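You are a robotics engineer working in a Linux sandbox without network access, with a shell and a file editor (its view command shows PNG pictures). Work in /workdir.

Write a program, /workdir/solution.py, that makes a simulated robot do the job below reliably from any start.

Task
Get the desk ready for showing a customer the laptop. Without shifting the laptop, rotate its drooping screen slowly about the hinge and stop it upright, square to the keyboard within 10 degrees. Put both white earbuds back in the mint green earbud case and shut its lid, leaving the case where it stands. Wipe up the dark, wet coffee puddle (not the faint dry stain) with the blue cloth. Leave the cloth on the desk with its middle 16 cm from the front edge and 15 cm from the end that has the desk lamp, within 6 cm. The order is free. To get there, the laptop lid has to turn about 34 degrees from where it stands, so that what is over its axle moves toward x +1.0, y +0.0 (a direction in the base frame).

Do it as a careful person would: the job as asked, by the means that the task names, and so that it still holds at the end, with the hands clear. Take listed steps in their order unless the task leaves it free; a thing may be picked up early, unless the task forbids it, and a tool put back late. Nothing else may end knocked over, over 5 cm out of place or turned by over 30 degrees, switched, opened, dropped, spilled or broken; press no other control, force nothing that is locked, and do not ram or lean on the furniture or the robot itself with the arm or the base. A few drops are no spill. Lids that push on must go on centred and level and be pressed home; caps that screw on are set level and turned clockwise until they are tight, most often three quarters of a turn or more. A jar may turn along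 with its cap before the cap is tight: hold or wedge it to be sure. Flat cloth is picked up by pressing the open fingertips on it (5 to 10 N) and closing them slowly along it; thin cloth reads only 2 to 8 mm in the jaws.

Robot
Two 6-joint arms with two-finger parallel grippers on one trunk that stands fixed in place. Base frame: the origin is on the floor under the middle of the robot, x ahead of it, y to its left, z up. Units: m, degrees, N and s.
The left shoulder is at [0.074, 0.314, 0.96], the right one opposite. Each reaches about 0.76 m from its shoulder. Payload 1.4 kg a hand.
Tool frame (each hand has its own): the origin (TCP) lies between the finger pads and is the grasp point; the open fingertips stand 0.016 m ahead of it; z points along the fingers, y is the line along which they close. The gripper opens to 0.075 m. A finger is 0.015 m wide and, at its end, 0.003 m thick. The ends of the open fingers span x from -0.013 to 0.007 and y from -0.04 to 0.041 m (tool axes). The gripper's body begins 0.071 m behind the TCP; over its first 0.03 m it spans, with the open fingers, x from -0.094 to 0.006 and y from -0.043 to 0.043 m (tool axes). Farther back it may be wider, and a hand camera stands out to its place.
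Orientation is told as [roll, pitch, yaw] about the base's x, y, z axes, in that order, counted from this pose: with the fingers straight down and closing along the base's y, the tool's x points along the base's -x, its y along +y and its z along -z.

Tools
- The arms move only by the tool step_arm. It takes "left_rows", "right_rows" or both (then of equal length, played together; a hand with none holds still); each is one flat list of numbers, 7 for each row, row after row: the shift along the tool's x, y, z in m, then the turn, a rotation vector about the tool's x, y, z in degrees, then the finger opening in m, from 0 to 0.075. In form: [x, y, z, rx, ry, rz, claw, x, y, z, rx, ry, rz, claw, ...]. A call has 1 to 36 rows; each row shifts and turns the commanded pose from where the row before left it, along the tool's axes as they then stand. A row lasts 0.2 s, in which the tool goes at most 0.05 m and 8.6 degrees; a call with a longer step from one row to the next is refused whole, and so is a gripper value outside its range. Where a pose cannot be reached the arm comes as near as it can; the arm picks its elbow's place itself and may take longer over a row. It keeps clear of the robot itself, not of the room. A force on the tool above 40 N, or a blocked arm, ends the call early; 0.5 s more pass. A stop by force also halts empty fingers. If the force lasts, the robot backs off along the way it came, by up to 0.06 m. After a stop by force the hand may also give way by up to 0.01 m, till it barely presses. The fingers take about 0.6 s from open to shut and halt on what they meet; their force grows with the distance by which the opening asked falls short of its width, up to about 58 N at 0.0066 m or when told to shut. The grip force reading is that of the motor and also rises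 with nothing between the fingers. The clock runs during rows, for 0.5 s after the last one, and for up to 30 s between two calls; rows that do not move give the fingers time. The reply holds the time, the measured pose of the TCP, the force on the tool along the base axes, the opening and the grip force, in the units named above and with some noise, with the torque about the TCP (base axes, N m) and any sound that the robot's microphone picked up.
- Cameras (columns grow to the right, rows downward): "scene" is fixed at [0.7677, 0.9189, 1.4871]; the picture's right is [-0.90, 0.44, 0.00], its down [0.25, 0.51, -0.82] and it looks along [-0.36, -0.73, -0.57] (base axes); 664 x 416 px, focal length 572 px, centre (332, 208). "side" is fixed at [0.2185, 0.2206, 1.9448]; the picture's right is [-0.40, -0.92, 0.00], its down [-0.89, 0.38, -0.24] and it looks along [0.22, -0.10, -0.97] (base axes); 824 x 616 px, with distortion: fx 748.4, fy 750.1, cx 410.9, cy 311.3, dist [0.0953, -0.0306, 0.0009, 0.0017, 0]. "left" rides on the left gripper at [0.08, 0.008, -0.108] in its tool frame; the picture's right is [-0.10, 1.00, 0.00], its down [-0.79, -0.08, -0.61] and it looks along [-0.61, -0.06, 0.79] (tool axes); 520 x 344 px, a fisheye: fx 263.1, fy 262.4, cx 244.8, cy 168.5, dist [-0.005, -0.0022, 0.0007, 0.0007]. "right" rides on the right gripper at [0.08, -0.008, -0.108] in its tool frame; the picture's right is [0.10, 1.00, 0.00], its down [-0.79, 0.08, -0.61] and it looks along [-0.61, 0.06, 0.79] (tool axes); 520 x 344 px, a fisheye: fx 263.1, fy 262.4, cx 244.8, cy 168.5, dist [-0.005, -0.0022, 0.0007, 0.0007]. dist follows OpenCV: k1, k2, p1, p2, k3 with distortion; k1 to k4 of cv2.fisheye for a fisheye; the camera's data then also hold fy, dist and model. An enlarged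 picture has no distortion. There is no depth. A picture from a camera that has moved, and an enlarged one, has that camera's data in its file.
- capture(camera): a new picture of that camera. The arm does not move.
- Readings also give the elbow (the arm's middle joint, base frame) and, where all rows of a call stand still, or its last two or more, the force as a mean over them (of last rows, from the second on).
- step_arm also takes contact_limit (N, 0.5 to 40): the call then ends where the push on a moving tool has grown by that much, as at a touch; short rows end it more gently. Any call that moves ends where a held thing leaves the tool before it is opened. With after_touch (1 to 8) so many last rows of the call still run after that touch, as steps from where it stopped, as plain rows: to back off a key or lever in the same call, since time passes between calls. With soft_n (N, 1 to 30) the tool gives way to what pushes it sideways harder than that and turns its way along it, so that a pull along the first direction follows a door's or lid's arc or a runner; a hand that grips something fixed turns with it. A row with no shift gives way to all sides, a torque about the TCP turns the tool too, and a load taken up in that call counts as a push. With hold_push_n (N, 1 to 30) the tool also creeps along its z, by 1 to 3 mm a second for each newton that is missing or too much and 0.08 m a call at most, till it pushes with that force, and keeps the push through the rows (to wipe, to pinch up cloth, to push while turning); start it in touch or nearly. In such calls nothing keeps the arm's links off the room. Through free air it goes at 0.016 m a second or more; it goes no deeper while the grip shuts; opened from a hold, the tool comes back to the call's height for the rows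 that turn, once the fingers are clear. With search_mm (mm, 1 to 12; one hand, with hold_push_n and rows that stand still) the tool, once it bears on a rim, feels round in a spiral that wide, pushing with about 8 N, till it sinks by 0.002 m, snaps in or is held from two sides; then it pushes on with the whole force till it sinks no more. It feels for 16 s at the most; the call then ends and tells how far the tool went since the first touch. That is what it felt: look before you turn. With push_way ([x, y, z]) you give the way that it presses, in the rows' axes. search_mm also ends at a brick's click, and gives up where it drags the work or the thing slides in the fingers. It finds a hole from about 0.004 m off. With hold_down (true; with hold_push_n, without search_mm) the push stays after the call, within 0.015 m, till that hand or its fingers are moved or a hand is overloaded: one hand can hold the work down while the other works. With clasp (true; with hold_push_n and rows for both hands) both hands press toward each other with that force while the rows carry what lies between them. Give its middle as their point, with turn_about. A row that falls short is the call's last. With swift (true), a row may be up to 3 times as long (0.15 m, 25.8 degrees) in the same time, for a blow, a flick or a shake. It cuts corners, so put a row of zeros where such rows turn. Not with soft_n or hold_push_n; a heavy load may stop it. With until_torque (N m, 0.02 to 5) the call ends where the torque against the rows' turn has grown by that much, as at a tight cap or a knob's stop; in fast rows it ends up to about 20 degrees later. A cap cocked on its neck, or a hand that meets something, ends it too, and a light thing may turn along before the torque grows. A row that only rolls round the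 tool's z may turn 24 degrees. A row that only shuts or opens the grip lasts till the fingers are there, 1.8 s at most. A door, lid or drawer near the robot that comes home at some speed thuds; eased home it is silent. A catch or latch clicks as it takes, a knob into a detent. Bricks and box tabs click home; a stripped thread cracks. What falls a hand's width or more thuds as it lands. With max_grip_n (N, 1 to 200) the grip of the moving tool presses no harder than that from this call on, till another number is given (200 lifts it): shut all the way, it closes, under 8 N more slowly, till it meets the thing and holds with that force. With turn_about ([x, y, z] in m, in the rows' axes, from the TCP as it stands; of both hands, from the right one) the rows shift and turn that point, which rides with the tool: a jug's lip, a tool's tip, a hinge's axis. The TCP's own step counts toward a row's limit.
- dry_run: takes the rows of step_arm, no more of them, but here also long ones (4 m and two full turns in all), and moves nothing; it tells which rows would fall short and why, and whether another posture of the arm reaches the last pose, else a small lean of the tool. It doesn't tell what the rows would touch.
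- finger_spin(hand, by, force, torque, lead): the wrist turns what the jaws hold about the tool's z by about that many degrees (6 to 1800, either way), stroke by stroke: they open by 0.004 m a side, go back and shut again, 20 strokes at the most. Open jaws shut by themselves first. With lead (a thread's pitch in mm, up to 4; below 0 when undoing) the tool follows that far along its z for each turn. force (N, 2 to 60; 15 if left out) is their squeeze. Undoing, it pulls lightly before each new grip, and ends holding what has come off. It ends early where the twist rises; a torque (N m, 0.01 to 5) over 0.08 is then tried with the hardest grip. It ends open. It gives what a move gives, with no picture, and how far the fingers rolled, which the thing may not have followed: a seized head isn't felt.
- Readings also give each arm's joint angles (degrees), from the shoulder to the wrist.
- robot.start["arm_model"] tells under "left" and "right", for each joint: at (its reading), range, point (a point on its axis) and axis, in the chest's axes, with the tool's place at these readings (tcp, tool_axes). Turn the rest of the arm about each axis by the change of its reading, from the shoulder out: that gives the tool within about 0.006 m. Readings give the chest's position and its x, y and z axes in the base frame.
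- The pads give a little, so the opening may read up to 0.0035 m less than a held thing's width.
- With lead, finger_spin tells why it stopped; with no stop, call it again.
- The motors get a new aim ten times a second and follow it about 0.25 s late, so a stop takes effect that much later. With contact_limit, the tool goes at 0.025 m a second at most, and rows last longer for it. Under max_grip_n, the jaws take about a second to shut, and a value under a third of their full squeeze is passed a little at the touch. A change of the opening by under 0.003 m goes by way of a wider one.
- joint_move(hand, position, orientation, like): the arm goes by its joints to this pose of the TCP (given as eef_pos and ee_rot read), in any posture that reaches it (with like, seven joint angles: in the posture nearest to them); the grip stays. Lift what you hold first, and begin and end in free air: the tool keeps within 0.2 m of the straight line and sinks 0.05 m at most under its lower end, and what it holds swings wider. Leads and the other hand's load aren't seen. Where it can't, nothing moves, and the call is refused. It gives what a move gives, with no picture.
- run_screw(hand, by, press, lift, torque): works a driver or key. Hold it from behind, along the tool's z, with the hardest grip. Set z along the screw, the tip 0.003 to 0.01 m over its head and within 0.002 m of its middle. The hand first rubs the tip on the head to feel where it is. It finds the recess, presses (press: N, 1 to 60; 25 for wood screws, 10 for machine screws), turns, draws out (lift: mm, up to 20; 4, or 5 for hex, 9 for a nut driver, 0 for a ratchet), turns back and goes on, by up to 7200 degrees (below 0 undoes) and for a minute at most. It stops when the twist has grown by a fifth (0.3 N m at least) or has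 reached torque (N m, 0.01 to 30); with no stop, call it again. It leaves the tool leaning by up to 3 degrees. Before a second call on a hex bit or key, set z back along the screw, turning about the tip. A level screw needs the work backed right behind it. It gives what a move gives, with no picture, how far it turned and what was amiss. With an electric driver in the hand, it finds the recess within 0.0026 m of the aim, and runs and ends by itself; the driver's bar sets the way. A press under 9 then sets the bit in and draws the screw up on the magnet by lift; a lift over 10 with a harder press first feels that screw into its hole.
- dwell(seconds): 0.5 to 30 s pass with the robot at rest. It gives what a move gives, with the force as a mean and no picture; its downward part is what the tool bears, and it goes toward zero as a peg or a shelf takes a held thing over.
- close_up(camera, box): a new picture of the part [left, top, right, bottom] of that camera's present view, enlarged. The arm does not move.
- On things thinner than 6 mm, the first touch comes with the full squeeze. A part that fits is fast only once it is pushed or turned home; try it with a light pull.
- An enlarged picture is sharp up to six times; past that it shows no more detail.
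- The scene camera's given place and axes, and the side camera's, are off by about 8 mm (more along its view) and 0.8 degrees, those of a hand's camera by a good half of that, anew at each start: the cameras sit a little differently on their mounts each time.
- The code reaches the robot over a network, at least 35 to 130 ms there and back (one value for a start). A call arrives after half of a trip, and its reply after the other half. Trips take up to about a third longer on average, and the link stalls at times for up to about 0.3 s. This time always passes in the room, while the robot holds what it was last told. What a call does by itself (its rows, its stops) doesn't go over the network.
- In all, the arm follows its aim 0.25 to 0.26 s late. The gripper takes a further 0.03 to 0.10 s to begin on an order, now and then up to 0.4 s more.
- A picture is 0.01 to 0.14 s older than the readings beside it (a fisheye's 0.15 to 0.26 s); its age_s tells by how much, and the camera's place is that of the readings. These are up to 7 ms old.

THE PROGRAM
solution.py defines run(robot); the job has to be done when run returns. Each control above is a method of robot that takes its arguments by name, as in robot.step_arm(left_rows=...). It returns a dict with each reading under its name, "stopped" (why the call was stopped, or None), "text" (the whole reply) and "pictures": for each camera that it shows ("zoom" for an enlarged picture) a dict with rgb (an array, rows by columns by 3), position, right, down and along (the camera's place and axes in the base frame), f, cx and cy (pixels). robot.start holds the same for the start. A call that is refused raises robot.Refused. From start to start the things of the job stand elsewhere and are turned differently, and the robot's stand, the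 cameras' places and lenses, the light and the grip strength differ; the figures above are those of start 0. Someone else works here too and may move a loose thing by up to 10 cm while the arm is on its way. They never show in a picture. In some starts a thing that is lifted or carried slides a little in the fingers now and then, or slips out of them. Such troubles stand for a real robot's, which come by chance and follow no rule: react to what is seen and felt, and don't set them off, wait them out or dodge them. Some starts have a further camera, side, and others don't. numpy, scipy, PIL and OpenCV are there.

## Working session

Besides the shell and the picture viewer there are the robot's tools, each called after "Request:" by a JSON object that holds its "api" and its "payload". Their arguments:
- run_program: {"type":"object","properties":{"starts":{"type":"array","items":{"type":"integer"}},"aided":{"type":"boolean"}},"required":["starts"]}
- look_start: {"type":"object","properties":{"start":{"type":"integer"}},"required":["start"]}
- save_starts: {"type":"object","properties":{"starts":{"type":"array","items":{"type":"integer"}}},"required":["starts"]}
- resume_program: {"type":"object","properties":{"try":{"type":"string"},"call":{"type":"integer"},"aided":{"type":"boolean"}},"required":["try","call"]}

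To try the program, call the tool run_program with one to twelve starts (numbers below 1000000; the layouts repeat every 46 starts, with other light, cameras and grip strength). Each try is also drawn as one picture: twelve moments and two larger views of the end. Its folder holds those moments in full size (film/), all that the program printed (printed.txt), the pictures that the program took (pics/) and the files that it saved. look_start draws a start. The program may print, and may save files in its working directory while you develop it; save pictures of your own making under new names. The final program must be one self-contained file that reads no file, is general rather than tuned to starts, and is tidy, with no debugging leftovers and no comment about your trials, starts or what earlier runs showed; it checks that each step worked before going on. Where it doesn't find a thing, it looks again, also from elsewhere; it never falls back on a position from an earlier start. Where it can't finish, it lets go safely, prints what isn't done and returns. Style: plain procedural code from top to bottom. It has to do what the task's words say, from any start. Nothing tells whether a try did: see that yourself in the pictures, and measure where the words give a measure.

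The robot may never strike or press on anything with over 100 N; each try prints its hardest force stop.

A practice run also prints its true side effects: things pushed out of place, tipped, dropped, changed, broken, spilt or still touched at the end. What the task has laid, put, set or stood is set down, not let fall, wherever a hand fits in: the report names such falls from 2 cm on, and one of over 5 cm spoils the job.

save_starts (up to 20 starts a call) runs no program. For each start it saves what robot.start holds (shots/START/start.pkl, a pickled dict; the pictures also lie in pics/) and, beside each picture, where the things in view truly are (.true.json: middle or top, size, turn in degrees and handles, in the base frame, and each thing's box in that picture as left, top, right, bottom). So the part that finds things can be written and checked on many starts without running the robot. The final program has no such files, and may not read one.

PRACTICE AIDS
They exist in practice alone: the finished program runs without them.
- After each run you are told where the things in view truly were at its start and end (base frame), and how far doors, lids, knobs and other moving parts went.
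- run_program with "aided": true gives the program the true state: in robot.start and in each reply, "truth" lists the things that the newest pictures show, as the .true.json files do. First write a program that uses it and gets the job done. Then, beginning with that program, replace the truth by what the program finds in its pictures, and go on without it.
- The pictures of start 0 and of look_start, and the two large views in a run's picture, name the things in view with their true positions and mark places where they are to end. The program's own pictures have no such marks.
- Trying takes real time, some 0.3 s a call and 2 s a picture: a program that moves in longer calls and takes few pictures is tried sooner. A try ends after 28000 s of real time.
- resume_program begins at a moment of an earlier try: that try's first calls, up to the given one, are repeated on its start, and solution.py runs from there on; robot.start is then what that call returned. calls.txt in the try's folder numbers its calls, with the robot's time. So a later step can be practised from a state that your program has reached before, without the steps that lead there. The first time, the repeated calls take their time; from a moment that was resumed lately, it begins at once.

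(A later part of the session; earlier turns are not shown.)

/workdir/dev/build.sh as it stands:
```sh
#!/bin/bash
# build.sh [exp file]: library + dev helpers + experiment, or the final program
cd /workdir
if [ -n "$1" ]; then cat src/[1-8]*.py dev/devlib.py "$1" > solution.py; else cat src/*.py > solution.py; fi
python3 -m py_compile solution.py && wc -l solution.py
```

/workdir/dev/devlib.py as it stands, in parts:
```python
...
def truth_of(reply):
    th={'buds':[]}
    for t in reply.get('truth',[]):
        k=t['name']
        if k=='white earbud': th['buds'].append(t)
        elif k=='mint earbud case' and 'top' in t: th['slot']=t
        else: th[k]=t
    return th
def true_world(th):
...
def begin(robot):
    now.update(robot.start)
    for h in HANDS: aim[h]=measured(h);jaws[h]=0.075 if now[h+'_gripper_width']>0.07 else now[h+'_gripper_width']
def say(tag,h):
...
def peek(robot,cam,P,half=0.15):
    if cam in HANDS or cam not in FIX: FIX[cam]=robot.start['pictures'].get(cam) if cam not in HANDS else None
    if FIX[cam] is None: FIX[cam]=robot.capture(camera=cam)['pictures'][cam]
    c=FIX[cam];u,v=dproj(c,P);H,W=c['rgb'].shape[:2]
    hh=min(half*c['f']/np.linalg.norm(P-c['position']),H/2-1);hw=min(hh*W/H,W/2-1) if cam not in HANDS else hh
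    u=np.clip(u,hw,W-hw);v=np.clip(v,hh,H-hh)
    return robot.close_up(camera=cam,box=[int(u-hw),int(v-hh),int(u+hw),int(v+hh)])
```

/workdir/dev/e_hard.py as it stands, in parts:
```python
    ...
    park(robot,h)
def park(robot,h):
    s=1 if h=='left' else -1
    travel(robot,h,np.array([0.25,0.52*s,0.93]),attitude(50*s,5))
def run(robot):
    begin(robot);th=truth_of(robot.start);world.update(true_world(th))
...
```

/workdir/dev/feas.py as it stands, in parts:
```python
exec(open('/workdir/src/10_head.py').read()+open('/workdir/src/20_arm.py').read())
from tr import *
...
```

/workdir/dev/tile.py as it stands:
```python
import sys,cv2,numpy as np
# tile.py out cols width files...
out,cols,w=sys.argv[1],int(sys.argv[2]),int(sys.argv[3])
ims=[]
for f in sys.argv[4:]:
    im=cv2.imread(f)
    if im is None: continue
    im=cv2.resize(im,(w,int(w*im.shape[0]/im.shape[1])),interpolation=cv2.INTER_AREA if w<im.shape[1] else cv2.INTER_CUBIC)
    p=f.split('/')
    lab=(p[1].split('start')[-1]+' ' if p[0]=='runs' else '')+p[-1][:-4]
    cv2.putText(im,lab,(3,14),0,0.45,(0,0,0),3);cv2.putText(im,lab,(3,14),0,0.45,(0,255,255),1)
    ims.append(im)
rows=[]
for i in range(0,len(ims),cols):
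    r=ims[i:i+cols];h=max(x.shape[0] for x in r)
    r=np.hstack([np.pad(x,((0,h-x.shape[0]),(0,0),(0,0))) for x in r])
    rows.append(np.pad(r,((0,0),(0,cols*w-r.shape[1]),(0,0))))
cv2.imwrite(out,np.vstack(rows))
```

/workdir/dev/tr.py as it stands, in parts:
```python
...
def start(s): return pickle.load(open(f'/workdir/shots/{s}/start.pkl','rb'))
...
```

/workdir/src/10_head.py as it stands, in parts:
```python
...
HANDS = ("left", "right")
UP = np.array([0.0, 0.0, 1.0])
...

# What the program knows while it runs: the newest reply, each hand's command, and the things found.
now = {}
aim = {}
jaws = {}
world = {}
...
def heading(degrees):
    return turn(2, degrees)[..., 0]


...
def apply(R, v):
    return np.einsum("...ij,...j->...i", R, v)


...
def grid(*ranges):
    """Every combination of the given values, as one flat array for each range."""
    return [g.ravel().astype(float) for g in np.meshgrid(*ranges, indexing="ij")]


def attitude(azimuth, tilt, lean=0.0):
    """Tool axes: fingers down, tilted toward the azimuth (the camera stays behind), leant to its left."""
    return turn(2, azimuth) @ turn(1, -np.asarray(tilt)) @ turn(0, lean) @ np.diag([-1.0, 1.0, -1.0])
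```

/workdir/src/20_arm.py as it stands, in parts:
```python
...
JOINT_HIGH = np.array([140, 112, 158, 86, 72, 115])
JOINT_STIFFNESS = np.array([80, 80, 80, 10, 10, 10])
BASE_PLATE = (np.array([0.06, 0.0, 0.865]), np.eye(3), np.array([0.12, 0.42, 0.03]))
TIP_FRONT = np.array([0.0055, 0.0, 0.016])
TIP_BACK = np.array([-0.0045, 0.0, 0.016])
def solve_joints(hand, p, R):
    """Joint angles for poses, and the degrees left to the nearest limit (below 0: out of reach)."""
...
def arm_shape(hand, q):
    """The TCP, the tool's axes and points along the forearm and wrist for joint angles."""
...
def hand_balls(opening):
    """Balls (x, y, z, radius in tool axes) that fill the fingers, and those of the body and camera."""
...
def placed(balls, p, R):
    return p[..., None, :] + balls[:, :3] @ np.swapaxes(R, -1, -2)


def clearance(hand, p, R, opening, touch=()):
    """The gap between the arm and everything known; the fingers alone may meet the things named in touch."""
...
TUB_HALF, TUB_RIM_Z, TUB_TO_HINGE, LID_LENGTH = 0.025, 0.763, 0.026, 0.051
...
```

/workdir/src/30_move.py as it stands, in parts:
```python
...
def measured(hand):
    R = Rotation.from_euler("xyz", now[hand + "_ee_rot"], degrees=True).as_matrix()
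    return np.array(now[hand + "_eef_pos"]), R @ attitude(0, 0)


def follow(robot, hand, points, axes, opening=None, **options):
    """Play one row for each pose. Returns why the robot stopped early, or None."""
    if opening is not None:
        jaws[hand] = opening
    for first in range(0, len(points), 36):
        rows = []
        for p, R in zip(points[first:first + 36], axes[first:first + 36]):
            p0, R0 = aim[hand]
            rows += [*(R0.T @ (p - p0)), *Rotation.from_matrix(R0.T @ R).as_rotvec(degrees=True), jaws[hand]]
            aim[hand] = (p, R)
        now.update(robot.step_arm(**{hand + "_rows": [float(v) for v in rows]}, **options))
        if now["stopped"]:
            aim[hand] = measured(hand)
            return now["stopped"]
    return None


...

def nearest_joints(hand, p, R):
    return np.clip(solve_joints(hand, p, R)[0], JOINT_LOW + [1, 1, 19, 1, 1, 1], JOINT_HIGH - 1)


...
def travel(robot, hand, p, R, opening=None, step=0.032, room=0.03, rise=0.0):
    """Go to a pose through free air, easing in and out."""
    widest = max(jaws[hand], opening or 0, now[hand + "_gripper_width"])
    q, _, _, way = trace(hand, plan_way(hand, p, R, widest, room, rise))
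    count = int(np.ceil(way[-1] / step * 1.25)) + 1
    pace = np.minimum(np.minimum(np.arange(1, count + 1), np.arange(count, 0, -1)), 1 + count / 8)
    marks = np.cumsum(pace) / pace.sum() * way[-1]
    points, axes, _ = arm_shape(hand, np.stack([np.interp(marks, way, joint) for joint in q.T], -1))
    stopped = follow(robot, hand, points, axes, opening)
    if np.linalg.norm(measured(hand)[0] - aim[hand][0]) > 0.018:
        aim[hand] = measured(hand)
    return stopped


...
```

```bash
cd /workdir
python3 - <<'E'
import re
s=open('/workdir/src/10_head.py').read()
s=s.replace('''# What the program knows while it runs: the newest reply, each hand's command, and the things found.
now = {}
aim = {}
''','''# What the program knows while it runs: the newest reply; each hand's wanted pose, the pose sent to its
# motors and its opening; and the things found.
now = {}
aim = {}
sent = {}
''')
open('/workdir/src/10_head.py','w').write(s)
s=open('/workdir/src/20_arm.py').read()
s=s.replace('''JOINT_STIFFNESS = np.array([80, 80, 80, 10, 10, 10])
''','''JOINT_STIFFNESS = np.array([80, 80, 80, 10, 10, 10])
JOINT_FRICTION = np.array([0.25, 0.95, 0.55, 0.43, 0.31, 0.3])
''')
open('/workdir/src/20_arm.py','w').write(s)
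s=open('/workdir/src/30_move.py').read()
a=s.index('def follow(');b=s.index('def nearest_joints')
s=s[:a]+'''def send(robot, hand, joints, opening=None, **options):
    """Play one row for each set of joint angles. Returns why the robot stopped early, or None."""
    if opening is not None:
        jaws[hand] = opening
    points, axes, _ = arm_shape(hand, np.array(joints))
    for first in range(0, len(points), 36):
        rows = []
        for p, R in zip(points[first:first + 36], axes[first:first + 36]):
            p0, R0 = sent[hand]
            rows += [*(R0.T @ (p - p0)), *Rotation.from_matrix(R0.T @ R).as_rotvec(degrees=True), jaws[hand]]
            sent[hand] = (p, R)
        now.update(robot.step_arm(**{hand + "_rows": [float(v) for v in rows]}, **options))
        if now["stopped"]:
            aim[hand] = sent[hand] = measured(hand)
            return now["stopped"]
    return None


def give_under(hand, q, force):
    """The degrees by which the soft joints give while the tool pushes with a force."""
    moved = arm_shape(hand, q + 0.01 * np.eye(6))[0] - arm_shape(hand, q)[0]
    return np.degrees(moved / np.radians(0.01) @ force / JOINT_STIFFNESS)


def follow(robot, hand, points, axes, force=np.zeros(3), **options):
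    """Lead the tool through poses, with the command ahead by the joints' friction and by the force to exert."""
    before = solve_joints(hand, *measured(hand))[0]
    lead = solve_joints(hand, *sent[hand])[0] - before
    joints = []
    for p, R, push in zip(points, axes, np.broadcast_to(force, np.shape(points))):
        q = solve_joints(hand, p, R)[0]
        lead = np.clip(lead + 3 * (q - before), -JOINT_FRICTION, JOINT_FRICTION)
        joints.append(q + lead + give_under(hand, q, push))
        before = q
    aim[hand] = (points[-1], axes[-1])
    return send(robot, hand, joints, **options)


def slide(robot, hand, p, R=None, step=0.012, rest=0, **options):
    """Move along a straight line, then stand still for some rows."""
    p0, R0 = aim[hand]
    twist = np.zeros(3) if R is None else Rotation.from_matrix(R @ R0.T).as_rotvec()
    count = int(np.ceil(max(np.linalg.norm(p - p0) / step, np.degrees(np.linalg.norm(twist)) / 5, 1)))
    share = np.minimum(np.arange(1, count + rest + 1) / count, 1)[:, None]
    return follow(robot, hand, p0 + share * (p - p0), Rotation.from_rotvec(share * twist).as_matrix() @ R0, **options)


def shift(robot, hand, by, **options):
    return slide(robot, hand, aim[hand][0] + by, **options)


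def set_jaws(robot, hand, opening, rows=3, **options):
    """Open or shut the fingers with the arm at rest, and return the opening that they reach."""
    send(robot, hand, [solve_joints(hand, *sent[hand])[0]] * rows, opening, **options)
    return now[hand + "_gripper_width"]


def settle(robot, hand, within=0.0012):
    """Work against friction until the reading shows the TCP at its aim."""
    p, R = aim[hand]
    wanted = solve_joints(hand, p, R)[0]
    for _ in range(5):
        if np.linalg.norm(measured(hand)[0] - p) < within:
            return
        q = solve_joints(hand, *measured(hand))[0]
        miss, lead = wanted - q, solve_joints(hand, *sent[hand])[0] - q
        lead = np.where(lead * np.sign(miss) > 0.7 * JOINT_FRICTION, lead,
                        np.clip(lead + 6 * miss, -0.7 * JOINT_FRICTION, 0.7 * JOINT_FRICTION))
        send(robot, hand, [wanted + np.clip(lead, -2 * JOINT_FRICTION, 2 * JOINT_FRICTION)] * 2)


'''+s[b:]
a=s.index('    stopped = follow(robot, hand, points, axes, opening)')
s=s[:a]+'''    return follow(robot, hand, points, axes, opening=opening)
'''
open('/workdir/src/30_move.py','w').write(s)
s=open('/workdir/dev/devlib.py').read()
s=s.replace('aim[h]=measured(h);','aim[h]=sent[h]=measured(h);')
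s+='''def park(robot,h):
    s=1 if h=='left' else -1
    travel(robot,h,np.array([0.25,0.52*s,0.93]),attitude(50*s,5))
'''
open('/workdir/dev/devlib.py','w').write(s)
E
cat > dev/e_lid.py <<'E'
def run(robot):
    begin(robot);th=truth_of(robot.start);world.update(true_world(th));C=world['case']
    hinge=C['at']+heading(C['yaw'])*TUB_TO_HINGE;fw=-heading(C['yaw'])
    path=np.array([(-0.045,0.028),(-0.025,0.032),(-0.012,0.038),(0.0,0.041),(0.012,0.04),(0.024,0.034),(0.031,0.022),(0.034,0.01)])
    tip=hinge+path[:,:1]*fw+path[:,1:]*UP
    best=None
    for h in HANDS:
        az,tilt,lean=grid(C['yaw']+np.arange(0,360,15),np.arange(-25,41,5),np.arange(-20,21,5));R=attitude(az,tilt,lean)
        p=tip[:,None]-apply(R,[0.0005,0,0.016])
        ok=(solve_joints(h,p,R)[1].min(0)>3)&(clearance(h,p[0],R,0.0,('lid',))>0.005)&(clearance(h,p[-1],R,0.0,('lid','tub'))>0.005)
        fing=placed(hand_balls(0)[0],p[0],R)-tip[0]
        over=((fing@fw+hand_balls(0)[0][:,3])*(fing[...,2]<0.025)*(fing[...,2]>0.008)).max(-1)
        cost=np.where(ok,over*200+(1+R[:,2,2])*2,99);k=cost.argmin()
        if best is None or cost[k]<best[0]: best=(cost[k],h,p[:,k],R[k],az[k]-C['yaw'],tilt[k],lean[k],over[k])
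    _,h,p,R=best[:4];print(h,best[0],best[4:])
    park(robot,HANDS[h=='left'])
    def look(tag):
        r=peek(robot,'scene',hinge+0.015*UP,0.06);t=truth_of(r).get('mint earbud case lid',{})
        e=measured(h)[0]+measured(h)[1]@[0.0005,0,0.016]-hinge
        print(tag,'tip f,h %.1f %.1f'%(e@fw*1e3,e[2]*1e3),'err',(measured(h)[0]-aim[h][0])*1e3,'lid',t.get('now'),'moved',(np.array(t.get('pivot',hinge))-hinge)*1e3,*[l for l in now['text'].split('\n') if 'sound' in l or 'click' in l])
    travel(robot,h,p[0]+0.035*UP-0.005*fw,R,0.0,room=0.02);print((measured(h)[0]-aim[h][0])*1e3)
    slide(robot,h,p[0],step=0.008);print((measured(h)[0]-aim[h][0])*1e3);settle(robot,h);look(0)
    for i in range(1,len(p)):
        slide(robot,h,p[i],step=0.004);look(i)
    slide(robot,h,p[-1],force=-3*UP,rest=2);look('press')
    slide(robot,h,p[-1]+0.04*UP,step=0.008);look('up')
E
dev/build.sh dev/e_lid.py
```

```text
396 solution.py
```

Request:
{"api": "run_program", "payload": {"starts": [8,0], "aided": true}}

```text
start 8: the program ran to its end; ended at 27 s after 27 calls; force stops 0; side effects: none; picture: runs/013_start8/film.png
truly, at the start (base frame, m): laptop lid middle [0.505, 0.4, 0.844], turned to 55.9 degrees (shut 0.0, open 115.0); white earbud middle [0.404, -0.077, 0.755], turned -17.0 degrees; mint earbud case top [0.503, -0.025, 0.752], turned 105.0 degrees; white earbud middle [0.556, 0.109, 0.755], turned -62.0 degrees; mint earbud case lid middle [0.46, -0.037, 0.785], turned to 110.5 degrees (shut 0.0, open 125.0); folded blue wiping cloth middle [0.69, -0.035, 0.753], its own corners [[0.603, 0.029, 0.751], [0.603, 0.022, 0.753], [0.607, 0.024, 0.754], [0.611, 0.027, 0.756]], 27% lying open; desk front corner top [0.45, -0.1, 0.75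], turned -90.0 degrees; laptop control key middle [0.452, 0.512, 0.765], slid to -0.0 (shut 0.0, open 0.001); laptop fn key middle [0.452, 0.495, 0.765], slid to -0.0 (shut 0.0, open 0.001); laptop sys key middle [0.452, 0.478, 0.765], slid to -0.0 (shut 0.0, open 0.001); laptop shift key middle [0.469, 0.504, 0.765], slid to -0.0 (shut 0.0, open 0.001); laptop alt key middle [0.452, 0.462, 0.765], slid to -0.0 (shut 0.0, open 0.001); laptop z key middle [0.469, 0.478, 0.765], slid to -0.0 (shut 0.0, open 0.001); laptop caps key middle [0.487, 0.508, 0.765], slid to -0.0 (shut 0.0, open 0.001); laptop x key middle [0.469, 0.462, 0.765], slid to -0.0 (shut 0.0, open 0.001); laptop a key middle [0.487, 0.486, 0.765], slid to -0.0 (shut 0.0, open 0.001)
truly, at the end (base frame, m): laptop lid middle [0.505, 0.4, 0.844], turned to 55.9 degrees (shut 0.0, open 115.0); white earbud middle [0.404, -0.077, 0.755], turned -17.0 degrees; mint earbud case top [0.509, -0.024, 0.752], turned 106.0 degrees; white earbud middle [0.556, 0.109, 0.755], turned -62.0 degrees; mint earbud case lid middle [0.51, -0.023, 0.773], turned to -0.0 degrees (shut 0.0, open 125.0); folded blue wiping cloth middle [0.69, -0.035, 0.753], its own corners [[0.603, 0.029, 0.751], [0.603, 0.022, 0.753], [0.607, 0.024, 0.754], [0.611, 0.027, 0.756]], 27% lying open; desk front corner top [0.45, -0.1, 0.75], turned -90.0 degrees; mint earbud case middle [0.512, -0.023, 0.757], turned 106.0 degrees; earbud case ring middle [0.551, -0.015, 0.752], turned to -0.0 degrees (shut 0.0, open 100.0); marker pen middle [0.625, 0.19, 0.759], turned -84.0 degrees; laptop control key middle [0.452, 0.512, 0.765], slid to -0.0 (shut 0.0, open 0.001); laptop fn key middle [0.452, 0.495, 0.765], slid to -0.0 (shut 0.0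, open 0.001); laptop sys key middle [0.452, 0.478, 0.765], slid to -0.0 (shut 0.0, open 0.001); laptop alt key middle [0.452, 0.462, 0.765], slid to -0.0 (shut 0.0, open 0.001); laptop shift key middle [0.469, 0.504, 0.765], slid to -0.0 (shut 0.0, open 0.001); laptop z key middle [0.469, 0.478, 0.765], slid to -0.0 (shut 0.0, open 0.001)
truly, parts that move: laptop lid turns from 0 (shut) to 115 (open) degrees: 55.9 at the start, 55.9 to 55.9 on the way, 55.9 at the end; mint earbud case lid turns from 0 (shut) to 125 (open) degrees: 110.5 at the start, -0 to 110.5 on the way, -0 at the end; laptop control key slides from 0 (shut) to 1 (open) mm: -0 at the start, -0 to -0 on the way, -0 at the end; laptop fn key slides from 0 (shut) to 1 (open) mm: -0 at the start, -0 to -0 on the way, -0 at the end; laptop sys key slides from 0 (shut) to 1 (open) mm: -0 at the start, -0 to -0 on the way, -0 at the end; laptop shift key slides from 0 (shut) to 1 (open) mm: -0 at the start, -0 to -0 on the way, -0 at the end; laptop alt key slides from 0 (shut) to 1 (open) mm: -0 at the start, -0 to -0 on the way, -0 at the end; laptop z key slides from 0 (shut) to 1 (open) mm: -0 at the start, -0 to -0 on the way, -0 at the end
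right 0.4509142573181526 (np.float64(90.0), np.float64(0.0), np.float64(20.0), np.float64(0.0016514974944498474))
[-1.7874 -0.2161  1.5649]
[-2.2135 -1.5231 -4.1351]
0 tip f,h -48.3 24.1 err [-2.9135 -1.3231 -3.8351] lid 110.5 moved [0. 0. 0.]
1 tip f,h -26.1 29.7 err [-0.818  -0.8515 -2.2351] lid 110.4 moved [0. 0. 0.]
2 tip f,h -15.0 34.9 err [-2.866  -0.4499 -3.0351] lid 99.9 moved [2. 1. 0.]
3 tip f,h -2.8 38.6 err [-2.7487  0.2132 -2.3351] lid 88.3 moved [7. 2. 0.]
4 tip f,h 9.6 37.1 err [-2.6314  1.1762 -2.8351] lid 71.6 moved [7. 2. 0.]
5 tip f,h 23.0 32.7 err [-1.1141  0.6392 -1.2351] lid 50.8 moved [7. 2. 0.]
6 tip f,h 32.8 22.1 err [1.2293 2.6093 0.0649] lid 27.5 moved [7. 2. 0.]
7 tip f,h 33.4 9.3 err [-0.8664  0.925  -0.7351] lid -0.0 moved [6. 1. 0.] heard: click
press tip f,h 32.8 8.3 err [-1.0664 -0.475  -1.6351] lid -0.0 moved [5. 1. 0.]
up tip f,h 33.3 50.5 err [-0.2664 -1.675   0.4649] lid -0.0 moved [6. 1. 0.]

start 0: the program ran to its end; ended at 28 s after 27 calls; force stops 0; side effects: none; picture: runs/013_start0/film.png
truly, at the start (base frame, m): laptop lid middle [0.555, 0.4, 0.844], turned to 55.9 degrees (shut 0.0, open 115.0); white earbud middle [0.412, -0.053, 0.755], turned -67.0 degrees; mint earbud case top [0.482, 0.02, 0.752], turned -97.0 degrees; white earbud middle [0.633, 0.035, 0.755], turned -179.0 degrees; mint earbud case lid middle [0.526, 0.015, 0.785], turned to 110.5 degrees (shut 0.0, open 125.0); folded blue wiping cloth middle [0.74, -0.035, 0.753], its own corners [[0.653, 0.029, 0.751], [0.653, 0.022, 0.753], [0.657, 0.024, 0.754], [0.661, 0.027, 0.756]], 27% lying open; desk front corner top [0.5, -0.1, 0.75], turned -90.0 degrees; laptop control key middle [0.502, 0.512, 0.765], slid to -0.0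 (shut 0.0, open 0.001); laptop fn key middle [0.502, 0.495, 0.765], slid to -0.0 (shut 0.0, open 0.001); laptop sys key middle [0.502, 0.478, 0.765], slid to -0.0 (shut 0.0, open 0.001); laptop alt key middle [0.502, 0.462, 0.765], slid to -0.0 (shut 0.0, open 0.001); laptop shift key middle [0.519, 0.504, 0.765], slid to -0.0 (shut 0.0, open 0.001); laptop z key middle [0.519, 0.478, 0.765], slid to -0.0 (shut 0.0, open 0.001); laptop x key middle [0.519, 0.462, 0.765], slid to -0.0 (shut 0.0, open 0.001); laptop caps key middle [0.537, 0.508, 0.765], slid to -0.0 (shut 0.0, open 0.001); laptop a key middle [0.537, 0.486, 0.765], slid to -0.0 (shut 0.0, open 0.001)
truly, at the end (base frame, m): laptop lid middle [0.555, 0.4, 0.844], turned to 55.9 degrees (shut 0.0, open 115.0); white earbud middle [0.412, -0.053, 0.755], turned -67.0 degrees; mint earbud case top [0.483, 0.019, 0.752], turned -92.0 degrees; white earbud middle [0.633, 0.035, 0.755], turned -179.0 degrees; mint earbud case lid middle [0.53, 0.018, 0.784], turned to 115.4 degrees (shut 0.0, open 125.0); folded blue wiping cloth middle [0.74, -0.035, 0.753], its own corners [[0.653, 0.029, 0.751], [0.653, 0.022, 0.753], [0.657, 0.024, 0.754], [0.661, 0.027, 0.756]], 27% lying open; desk front corner top [0.5, -0.1, 0.75], turned -90.0 degrees; mint earbud case middle [0.48, 0.019, 0.757], turned -92.0 degrees; earbud case ring middle [0.44, 0.025, 0.752], turned to -0.0 degrees (shut 0.0, open 100.0); marker pen middle [0.675, 0.19, 0.759], turned -84.0 degrees; laptop right arrow key middle [0.498, 0.288, 0.765], slid to -0.0 (shut 0.0, open 0.001); laptop port middle [0.593, 0.268, 0.758], slid to 0.0 (shut 0.0, open 0.0); laptop backslash key middle [0.554, 0.291, 0.765], slid to -0.0 (shut 0.0,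 open 0.001); laptop enter key middle [0.537, 0.297, 0.765], slid to -0.0 (shut 0.0, open 0.001); laptop second shift key middle [0.52, 0.301, 0.765], slid to -0.0 (shut 0.0, open 0.001); laptop down arrow key middle [0.498, 0.308, 0.765], slid to -0.0 (shut 0.0, open 0.001)
truly, parts that move: laptop lid turns from 0 (shut) to 115 (open) degrees: 55.9 at the start, 55.9 to 55.9 on the way, 55.9 at the end; mint earbud case lid turns from 0 (shut) to 125 (open) degrees: 110.5 at the start, 110.5 to 115.4 on the way, 115.4 at the end; laptop control key slides from 0 (shut) to 1 (open) mm: -0 at the start, -0 to -0 on the way, -0 at the end; laptop fn key slides from 0 (shut) to 1 (open) mm: -0 at the start, -0 to -0 on the way, -0 at the end; laptop sys key slides from 0 (shut) to 1 (open) mm: -0 at the start, -0 to -0 on the way, -0 at the end; laptop alt key slides from 0 (shut) to 1 (open) mm: -0 at the start, -0 to -0 on the way, -0 at the end; laptop shift key slides from 0 (shut) to 1 (open) mm: -0 at the start, -0 to -0 on the way, -0 at the end; laptop z key slides from 0 (shut) to 1 (open) mm: -0 at the start, -0 to -0 on the way, -0 at the end
right 1.5440701559004915 (np.float64(285.0), np.float64(-20.0), np.float64(5.0), np.float64(0.007081518846131049))
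[-0.8421 -0.2629  0.0903]
[-20.9377  -8.9668   7.2931]
0 tip f,h -16.3 17.3 err [-27.6377 -10.6668 -10.4069] lid 115.4 moved [1. 1. 0.]
1 tip f,h -14.3 31.4 err [-8.8601 -3.9754 -0.3069] lid 115.4 moved [1. 1. 0.]
2 tip f,h -9.0 34.5 err [-0.5396  0.389  -3.2069] lid 115.4 moved [1. 1. 0.]
3 tip f,h 3.6 41.1 err [-1.113   1.1638  0.3931] lid 115.4 moved [1. 1. 0.]
4 tip f,h 14.1 39.0 err [ 0.2136 -0.2614 -0.7069] lid 115.4 moved [1. 1. 0.]
5 tip f,h 26.1 32.7 err [ 0.2402 -0.3866 -1.0069] lid 115.4 moved [1. 1. 0.]
6 tip f,h 33.7 20.0 err [-0.3026 -0.1596 -1.7069] lid 115.4 moved [1. 1. 0.]
7 tip f,h 37.6 7.1 err [-1.3209 -0.6909 -2.6069] lid 115.4 moved [1. 1. 0.]
press tip f,h 37.8 3.9 err [-1.9209 -3.8909 -5.7069] lid 115.4 moved [1. 1. 0.]
up tip f,h 34.2 49.5 err [ 1.9791 -0.5909 -0.2069] lid 115.4 moved [1. 1. 0.]
```

```bash
cd /workdir && python3 dev/tile.py view/a.png 5 400 $(ls runs/013_start8/pics/*zoom.png runs/013_start0/pics/*zoom.png)
```

```text
(no output)
```

View /workdir/view/a.png

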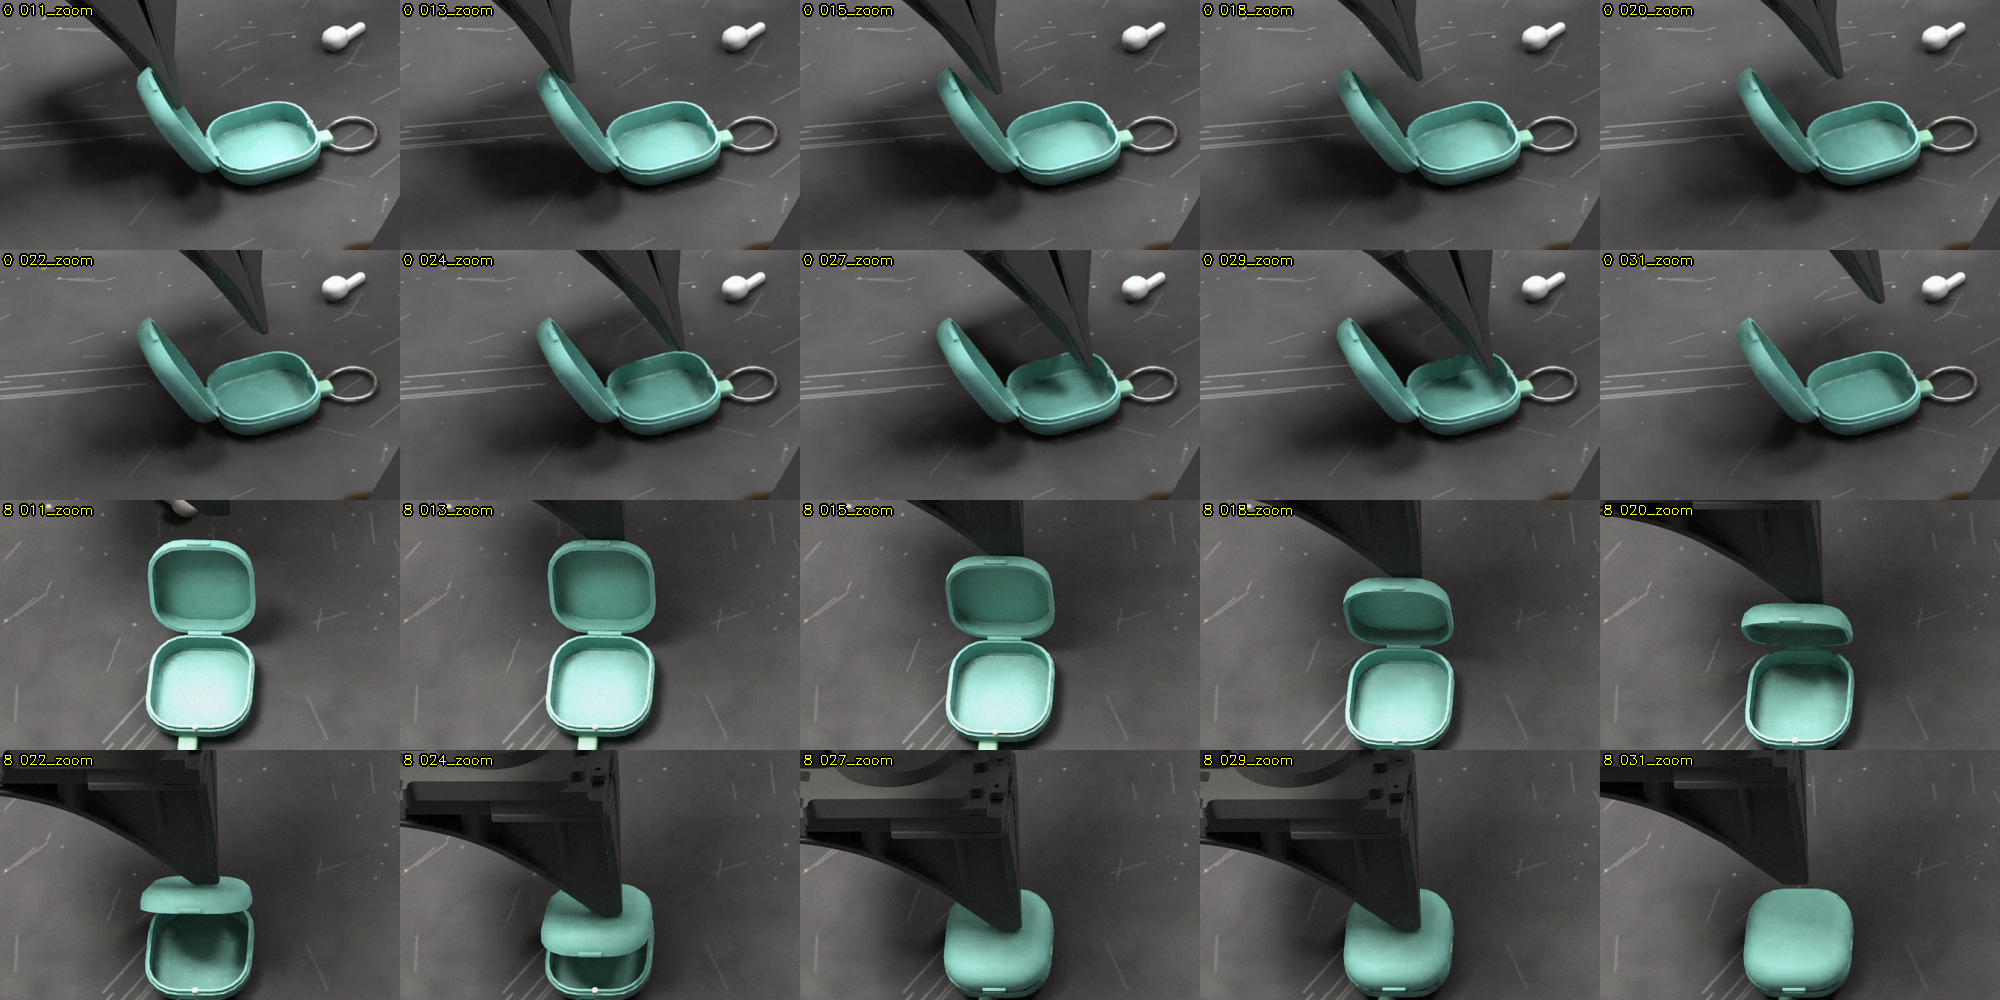

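```bash
cd /workdir && head -14 runs/013_start0/calls.txt | cut -c1-250; ls runs/013_start0; python3 - <<'E'
import re
s=open('/workdir/dev/e_lid.py').read()
s=s.replace("slide(robot,h,p[0],step=0.008);print((measured(h)[0]-aim[h][0])*1e3);settle(robot,h);look(0)","print(now['text'],solve_joints(h,*sent[h]));slide(robot,h,p[0],step=0.008);print(now['text'],solve_joints(h,*sent[h]),solve_joints(h,*measured(h)));print(robot.start['arm_model'][h]);return")
open('/workdir/dev/e_tmp.py','w').write(s)
E
dev/build.sh dev/e_tmp.py
```

```text
1 3.7 s step_arm
2 7.5 s step_arm
3 9.1 s step_arm
4 10.1 s step_arm
5 11.0 s step_arm
6 12.0 s step_arm
7 12.9 s step_arm
8 13.9 s step_arm
9 14.0 s close_up
10 15.8 s step_arm
11 15.8 s close_up
12 17.2 s step_arm
13 17.3 s close_up
14 18.6 s step_arm
calls.txt
film
film.png
pics
printed.txt
solution.py
396 solution.py
```

Request:
{"api": "run_program", "payload": {"starts": [0], "aided": true}}

```text
start 0: the program ran to its end; ended at 9 s after 3 calls; force stops 0; side effects: none; picture: runs/014_start0/film.png
truly, at the start (base frame, m): laptop lid middle [0.555, 0.4, 0.844], turned to 55.9 degrees (shut 0.0, open 115.0); white earbud middle [0.412, -0.053, 0.755], turned -67.0 degrees; mint earbud case top [0.482, 0.02, 0.752], turned -97.0 degrees; white earbud middle [0.633, 0.035, 0.755], turned -179.0 degrees; mint earbud case lid middle [0.526, 0.015, 0.785], turned to 110.5 degrees (shut 0.0, open 125.0); folded blue wiping cloth middle [0.74, -0.035, 0.753], its own corners [[0.653, 0.029, 0.751], [0.653, 0.022, 0.753], [0.657, 0.024, 0.754], [0.661, 0.027, 0.756]], 27% lying open; desk front corner top [0.5, -0.1, 0.75], turned -90.0 degrees; laptop control key middle [0.502, 0.512, 0.765], slid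 to -0.0 (shut 0.0, open 0.001); laptop fn key middle [0.502, 0.495, 0.765], slid to -0.0 (shut 0.0, open 0.001); laptop sys key middle [0.502, 0.478, 0.765], slid to -0.0 (shut 0.0, open 0.001); laptop alt key middle [0.502, 0.462, 0.765], slid to -0.0 (shut 0.0, open 0.001); laptop shift key middle [0.519, 0.504, 0.765], slid to -0.0 (shut 0.0, open 0.001); laptop z key middle [0.519, 0.478, 0.765], slid to -0.0 (shut 0.0, open 0.001); laptop x key middle [0.519, 0.462, 0.765], slid to -0.0 (shut 0.0, open 0.001); laptop caps key middle [0.537, 0.508, 0.765], slid to -0.0 (shut 0.0, open 0.001); laptop a key middle [0.537, 0.486, 0.765], slid to -0.0 (shut 0.0, open 0.001)
truly, at the end (base frame, m): laptop lid middle [0.555, 0.4, 0.844], turned to 55.9 degrees (shut 0.0, open 115.0); white earbud middle [0.412, -0.053, 0.755], turned -67.0 degrees; mint earbud case top [0.483, 0.019, 0.752], turned -92.0 degrees; white earbud middle [0.633, 0.035, 0.755], turned -179.0 degrees; mint earbud case lid middle [0.53, 0.018, 0.784], turned to 115.4 degrees (shut 0.0, open 125.0); folded blue wiping cloth middle [0.74, -0.035, 0.753], its own corners [[0.653, 0.029, 0.751], [0.653, 0.022, 0.753], [0.657, 0.024, 0.754], [0.661, 0.027, 0.756]], 27% lying open; desk front corner top [0.5, -0.1, 0.75], turned -90.0 degrees; mint earbud case middle [0.48, 0.019, 0.757], turned -92.0 degrees; earbud case ring middle [0.44, 0.025, 0.752], turned to -0.0 degrees (shut 0.0, open 100.0); marker pen middle [0.675, 0.19, 0.759], turned -84.0 degrees; stray screw middle [0.8, 0.065, 0.752], turned -80.0 degrees; laptop right arrow key middle [0.498, 0.288, 0.765], slid to -0.0 (shut 0.0, open 0.001); laptop backslash key middle [0.554, 0.291, 0.765], slid to -0.0 (shut 0.0, open 0.001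); laptop control key middle [0.502, 0.512, 0.765], slid to -0.0 (shut 0.0, open 0.001); laptop fn key middle [0.502, 0.495, 0.765], slid to -0.0 (shut 0.0, open 0.001); laptop sys key middle [0.502, 0.478, 0.765], slid to -0.0 (shut 0.0, open 0.001)
truly, parts that move: laptop lid turns from 0 (shut) to 115 (open) degrees: 55.9 at the start, 55.9 to 55.9 on the way, 55.9 at the end; mint earbud case lid turns from 0 (shut) to 125 (open) degrees: 110.5 at the start, 110.5 to 115.4 on the way, 115.4 at the end; laptop control key slides from 0 (shut) to 1 (open) mm: -0 at the start, -0 to -0 on the way, -0 at the end; laptop fn key slides from 0 (shut) to 1 (open) mm: -0 at the start, -0 to -0 on the way, -0 at the end; laptop sys key slides from 0 (shut) to 1 (open) mm: -0 at the start, -0 to -0 on the way, -0 at the end; laptop alt key slides from 0 (shut) to 1 (open) mm: -0 at the start, -0 to -0 on the way, -0 at the end; laptop shift key slides from 0 (shut) to 1 (open) mm: -0 at the start, -0 to -0 on the way, -0 at the end; laptop z key slides from 0 (shut) to 1 (open) mm: -0 at the start, -0 to -0 on the way, -0 at the end
t_eef_pos: [0.2495, 0.5176, 0.9308]
left_ee_rot: [-0.2, -4.7, 50.2]
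left_contact_force: [2.8, 2.1, 0.7]
left_ft_torque: [0.04, -0.01, -0.01]
left_gripper_width: 0.0751
left_grip_force: 0.0
left_joint angles: [-49.2, 9.7, 0.0, 104.6, 61.0, 89.9, 1.0]
left_elbow: [0.102, 0.3491, 1.22]
right_eef_pos: [0.5232, -0.0086, 0.7929]
right_ee_rot: [-5.2, 17.1, -84.5]
right_contact_force: [-9.0, -3.8, 1.5]
right_ft_torque: [-0.04, -0.06, 0.05]
right_gripper_width: 0.0
right_grip_force: 44.3
right_joint angles: [22.6, 75.4, 0.0, 31.7, 73.0, 72.1, 106.3]
right_elbow: [0.3139, -0.194, 1.027]
right joints allow a turn about the tool's z of: [10.0, -10.0]
chest position: [-0.0, 0.0001, 0.9601]
chest axes: [[1.0, 0.0, 0.0], [0.0, 1.0, 0.0], [0.0, 0.0, 1.0]] (array([ 22.7711,  75.8356,  18.45  ,  72.3932,  18.3642, 106.6473]), np.float64(0.13998053744957994))
t: 9.1
left_eef_pos: [0.2495, 0.5176, 0.9308]
left_ee_rot: [-0.2, -4.7, 50.2]
left_contact_force: [1.9, 2.2, 0.9]
left_ft_torque: [0.03, 0.0, -0.03]
left_gripper_width: 0.0751
left_grip_force: 0.0
left_joint angles: [-49.2, 9.7, 0.0, 104.6, 61.0, 89.9, 1.0]
left_elbow: [0.102, 0.3491, 1.22]
right_eef_pos: [0.5313, -0.003, 0.8131]
right_ee_rot: [-3.9, 17.9, -84.2]
right_contact_force: [0.5, -0.2, -0.6]
right_ft_torque: [-0.03, -0.01, 0.04]
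right_gripper_width: 0.0
right_grip_force: 44.3
right_joint angles: [22.7, 81.9, 0.0, 14.0, 82.6, 71.8, 106.5]
right_elbow: [0.3199, -0.1909, 0.9969]
right joints allow a turn about the tool's z of: [0.0, 0.0]
chest position: [-0.0, 0.0001, 0.9601]
chest axes: [[1.0, 0.0, 0.0], [0.0, 1.0, 0.0], [0.0, 0.0, 1.0]] (array([ 23.0186,  81.7427,   0.55  ,  82.4986,  18.3578, 106.9077]), np.float64(-4.995392696904933)) (array([ 22.6972,  82.0473,   0.    ,  82.7417,  18.2507, 106.5158]), np.float64(-5.096491067904663))
{'at': [-0.12, 26.75, 0.0, 93.3, 59.66, 89.57, -0.25], 'range': [[-148.0, 173.0], [-88.0, 118.0], [0.0, 0.0], [2.0, 175.0], [-88.0, 88.0], [2.0, 178.0], [-118.0, 118.0]], 'point': [[0.06, -0.3, -0.0409], [0.08, -0.3, 0.0], [0.08, -0.3, 0.0], [0.1988, -0.3003, 0.2358], [0.4409, -0.3008, 0.165], [0.4808, -0.3009, 0.0912], [0.4415, -0.3006, 0.0557]], 'axis': [[0.0, 0.0, 1.0], [0.0022, 1.0, 0.0], [0.0, 0.0, 0.0], [0.0022, 1.0, 0.0], [0.0022, 1.0, 0.0], [-1.0, 0.0022, -0.005], [0.0051, 0.0075, -1.0]], 'slides': [False, False, False, False, False, False, False], 'tcp': [0.3981, -0.2997, -0.0755], 'tool_axes': [[-1.0, -0.0021, -0.0051], [-0.0022, 1.0, 0.0075], [0.0051, 0.0075, -1.0]]}
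```

```bash
cd /workdir
cat dev/sheet.py; python3 dev/sheet.py side view/a.png 1 3 7 12 20 33
```

```text
import pickle,sys,numpy as np,cv2
cam=sys.argv[1]; ss=[int(x) for x in sys.argv[3:]]
ims=[]
for s in ss:
    d=pickle.load(open(f'shots/{s}/start.pkl','rb'))
    if cam not in d['pictures']: continue
    im=d['pictures'][cam]['rgb'][:,:,::-1].copy()
    im=cv2.resize(im,(640,int(640*im.shape[0]/im.shape[1])),interpolation=cv2.INTER_AREA)
    cv2.putText(im,str(s),(5,25),0,0.9,(0,255,255),2)
    ims.append(im)
h=max(i.shape[0] for i in ims)
ims=[np.pad(i,((0,h-i.shape[0]),(0,0),(0,0))) for i in ims]
while len(ims)%3: ims.append(np.zeros_like(ims[0]))
cv2.imwrite(sys.argv[2],np.vstack([np.hstack(ims[i:i+3]) for i in range(0,len(ims),3)]))
```

View /workdir/view/a.png

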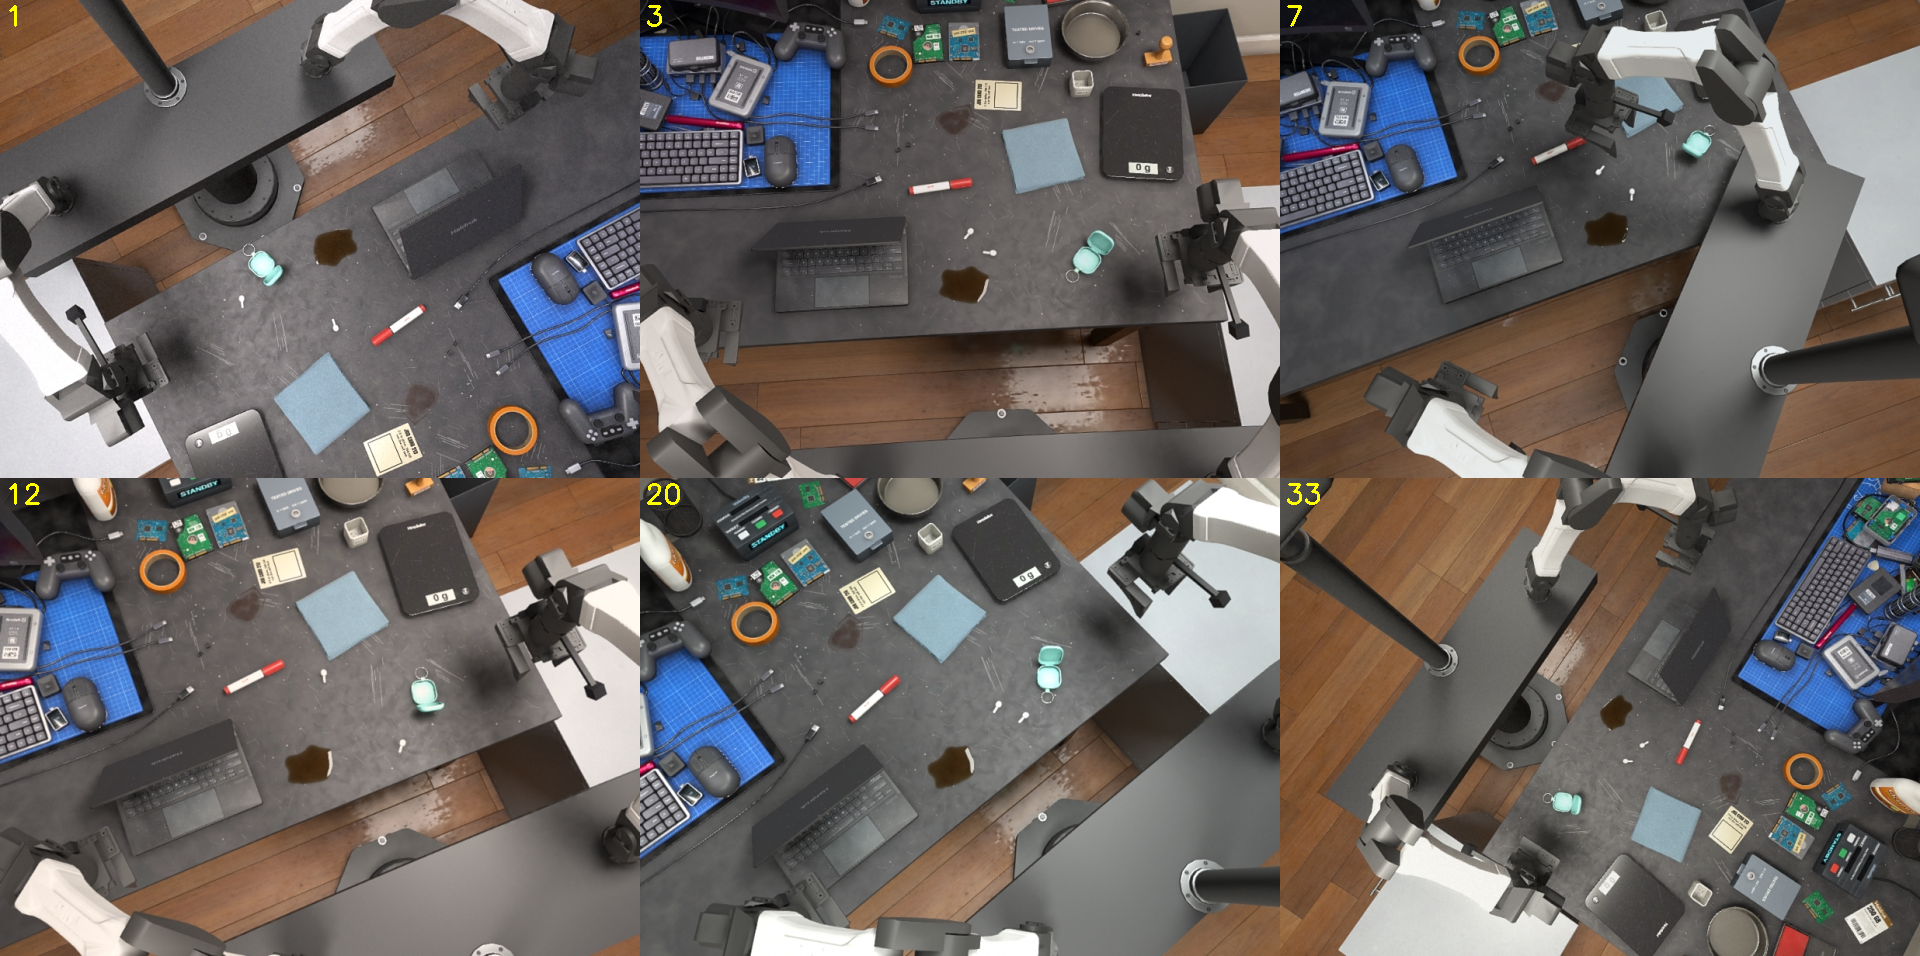

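```bash
cd /workdir && python3 dev/sheet.py scene view/a.png 1 3 7 12 20 33 5 15 42 10 27 38; python3 dev/sheet.py right view/b.png 1 3 7; python3 dev/sheet.py left view/c.png 1 10 7; python3 -c "
import cv2,numpy as np
cv2.imwrite('/workdir/view/b.png',np.vstack([cv2.imread('/workdir/view/b.png'),cv2.imread('/workdir/view/c.png')]))"
```

```text
(no output)
```

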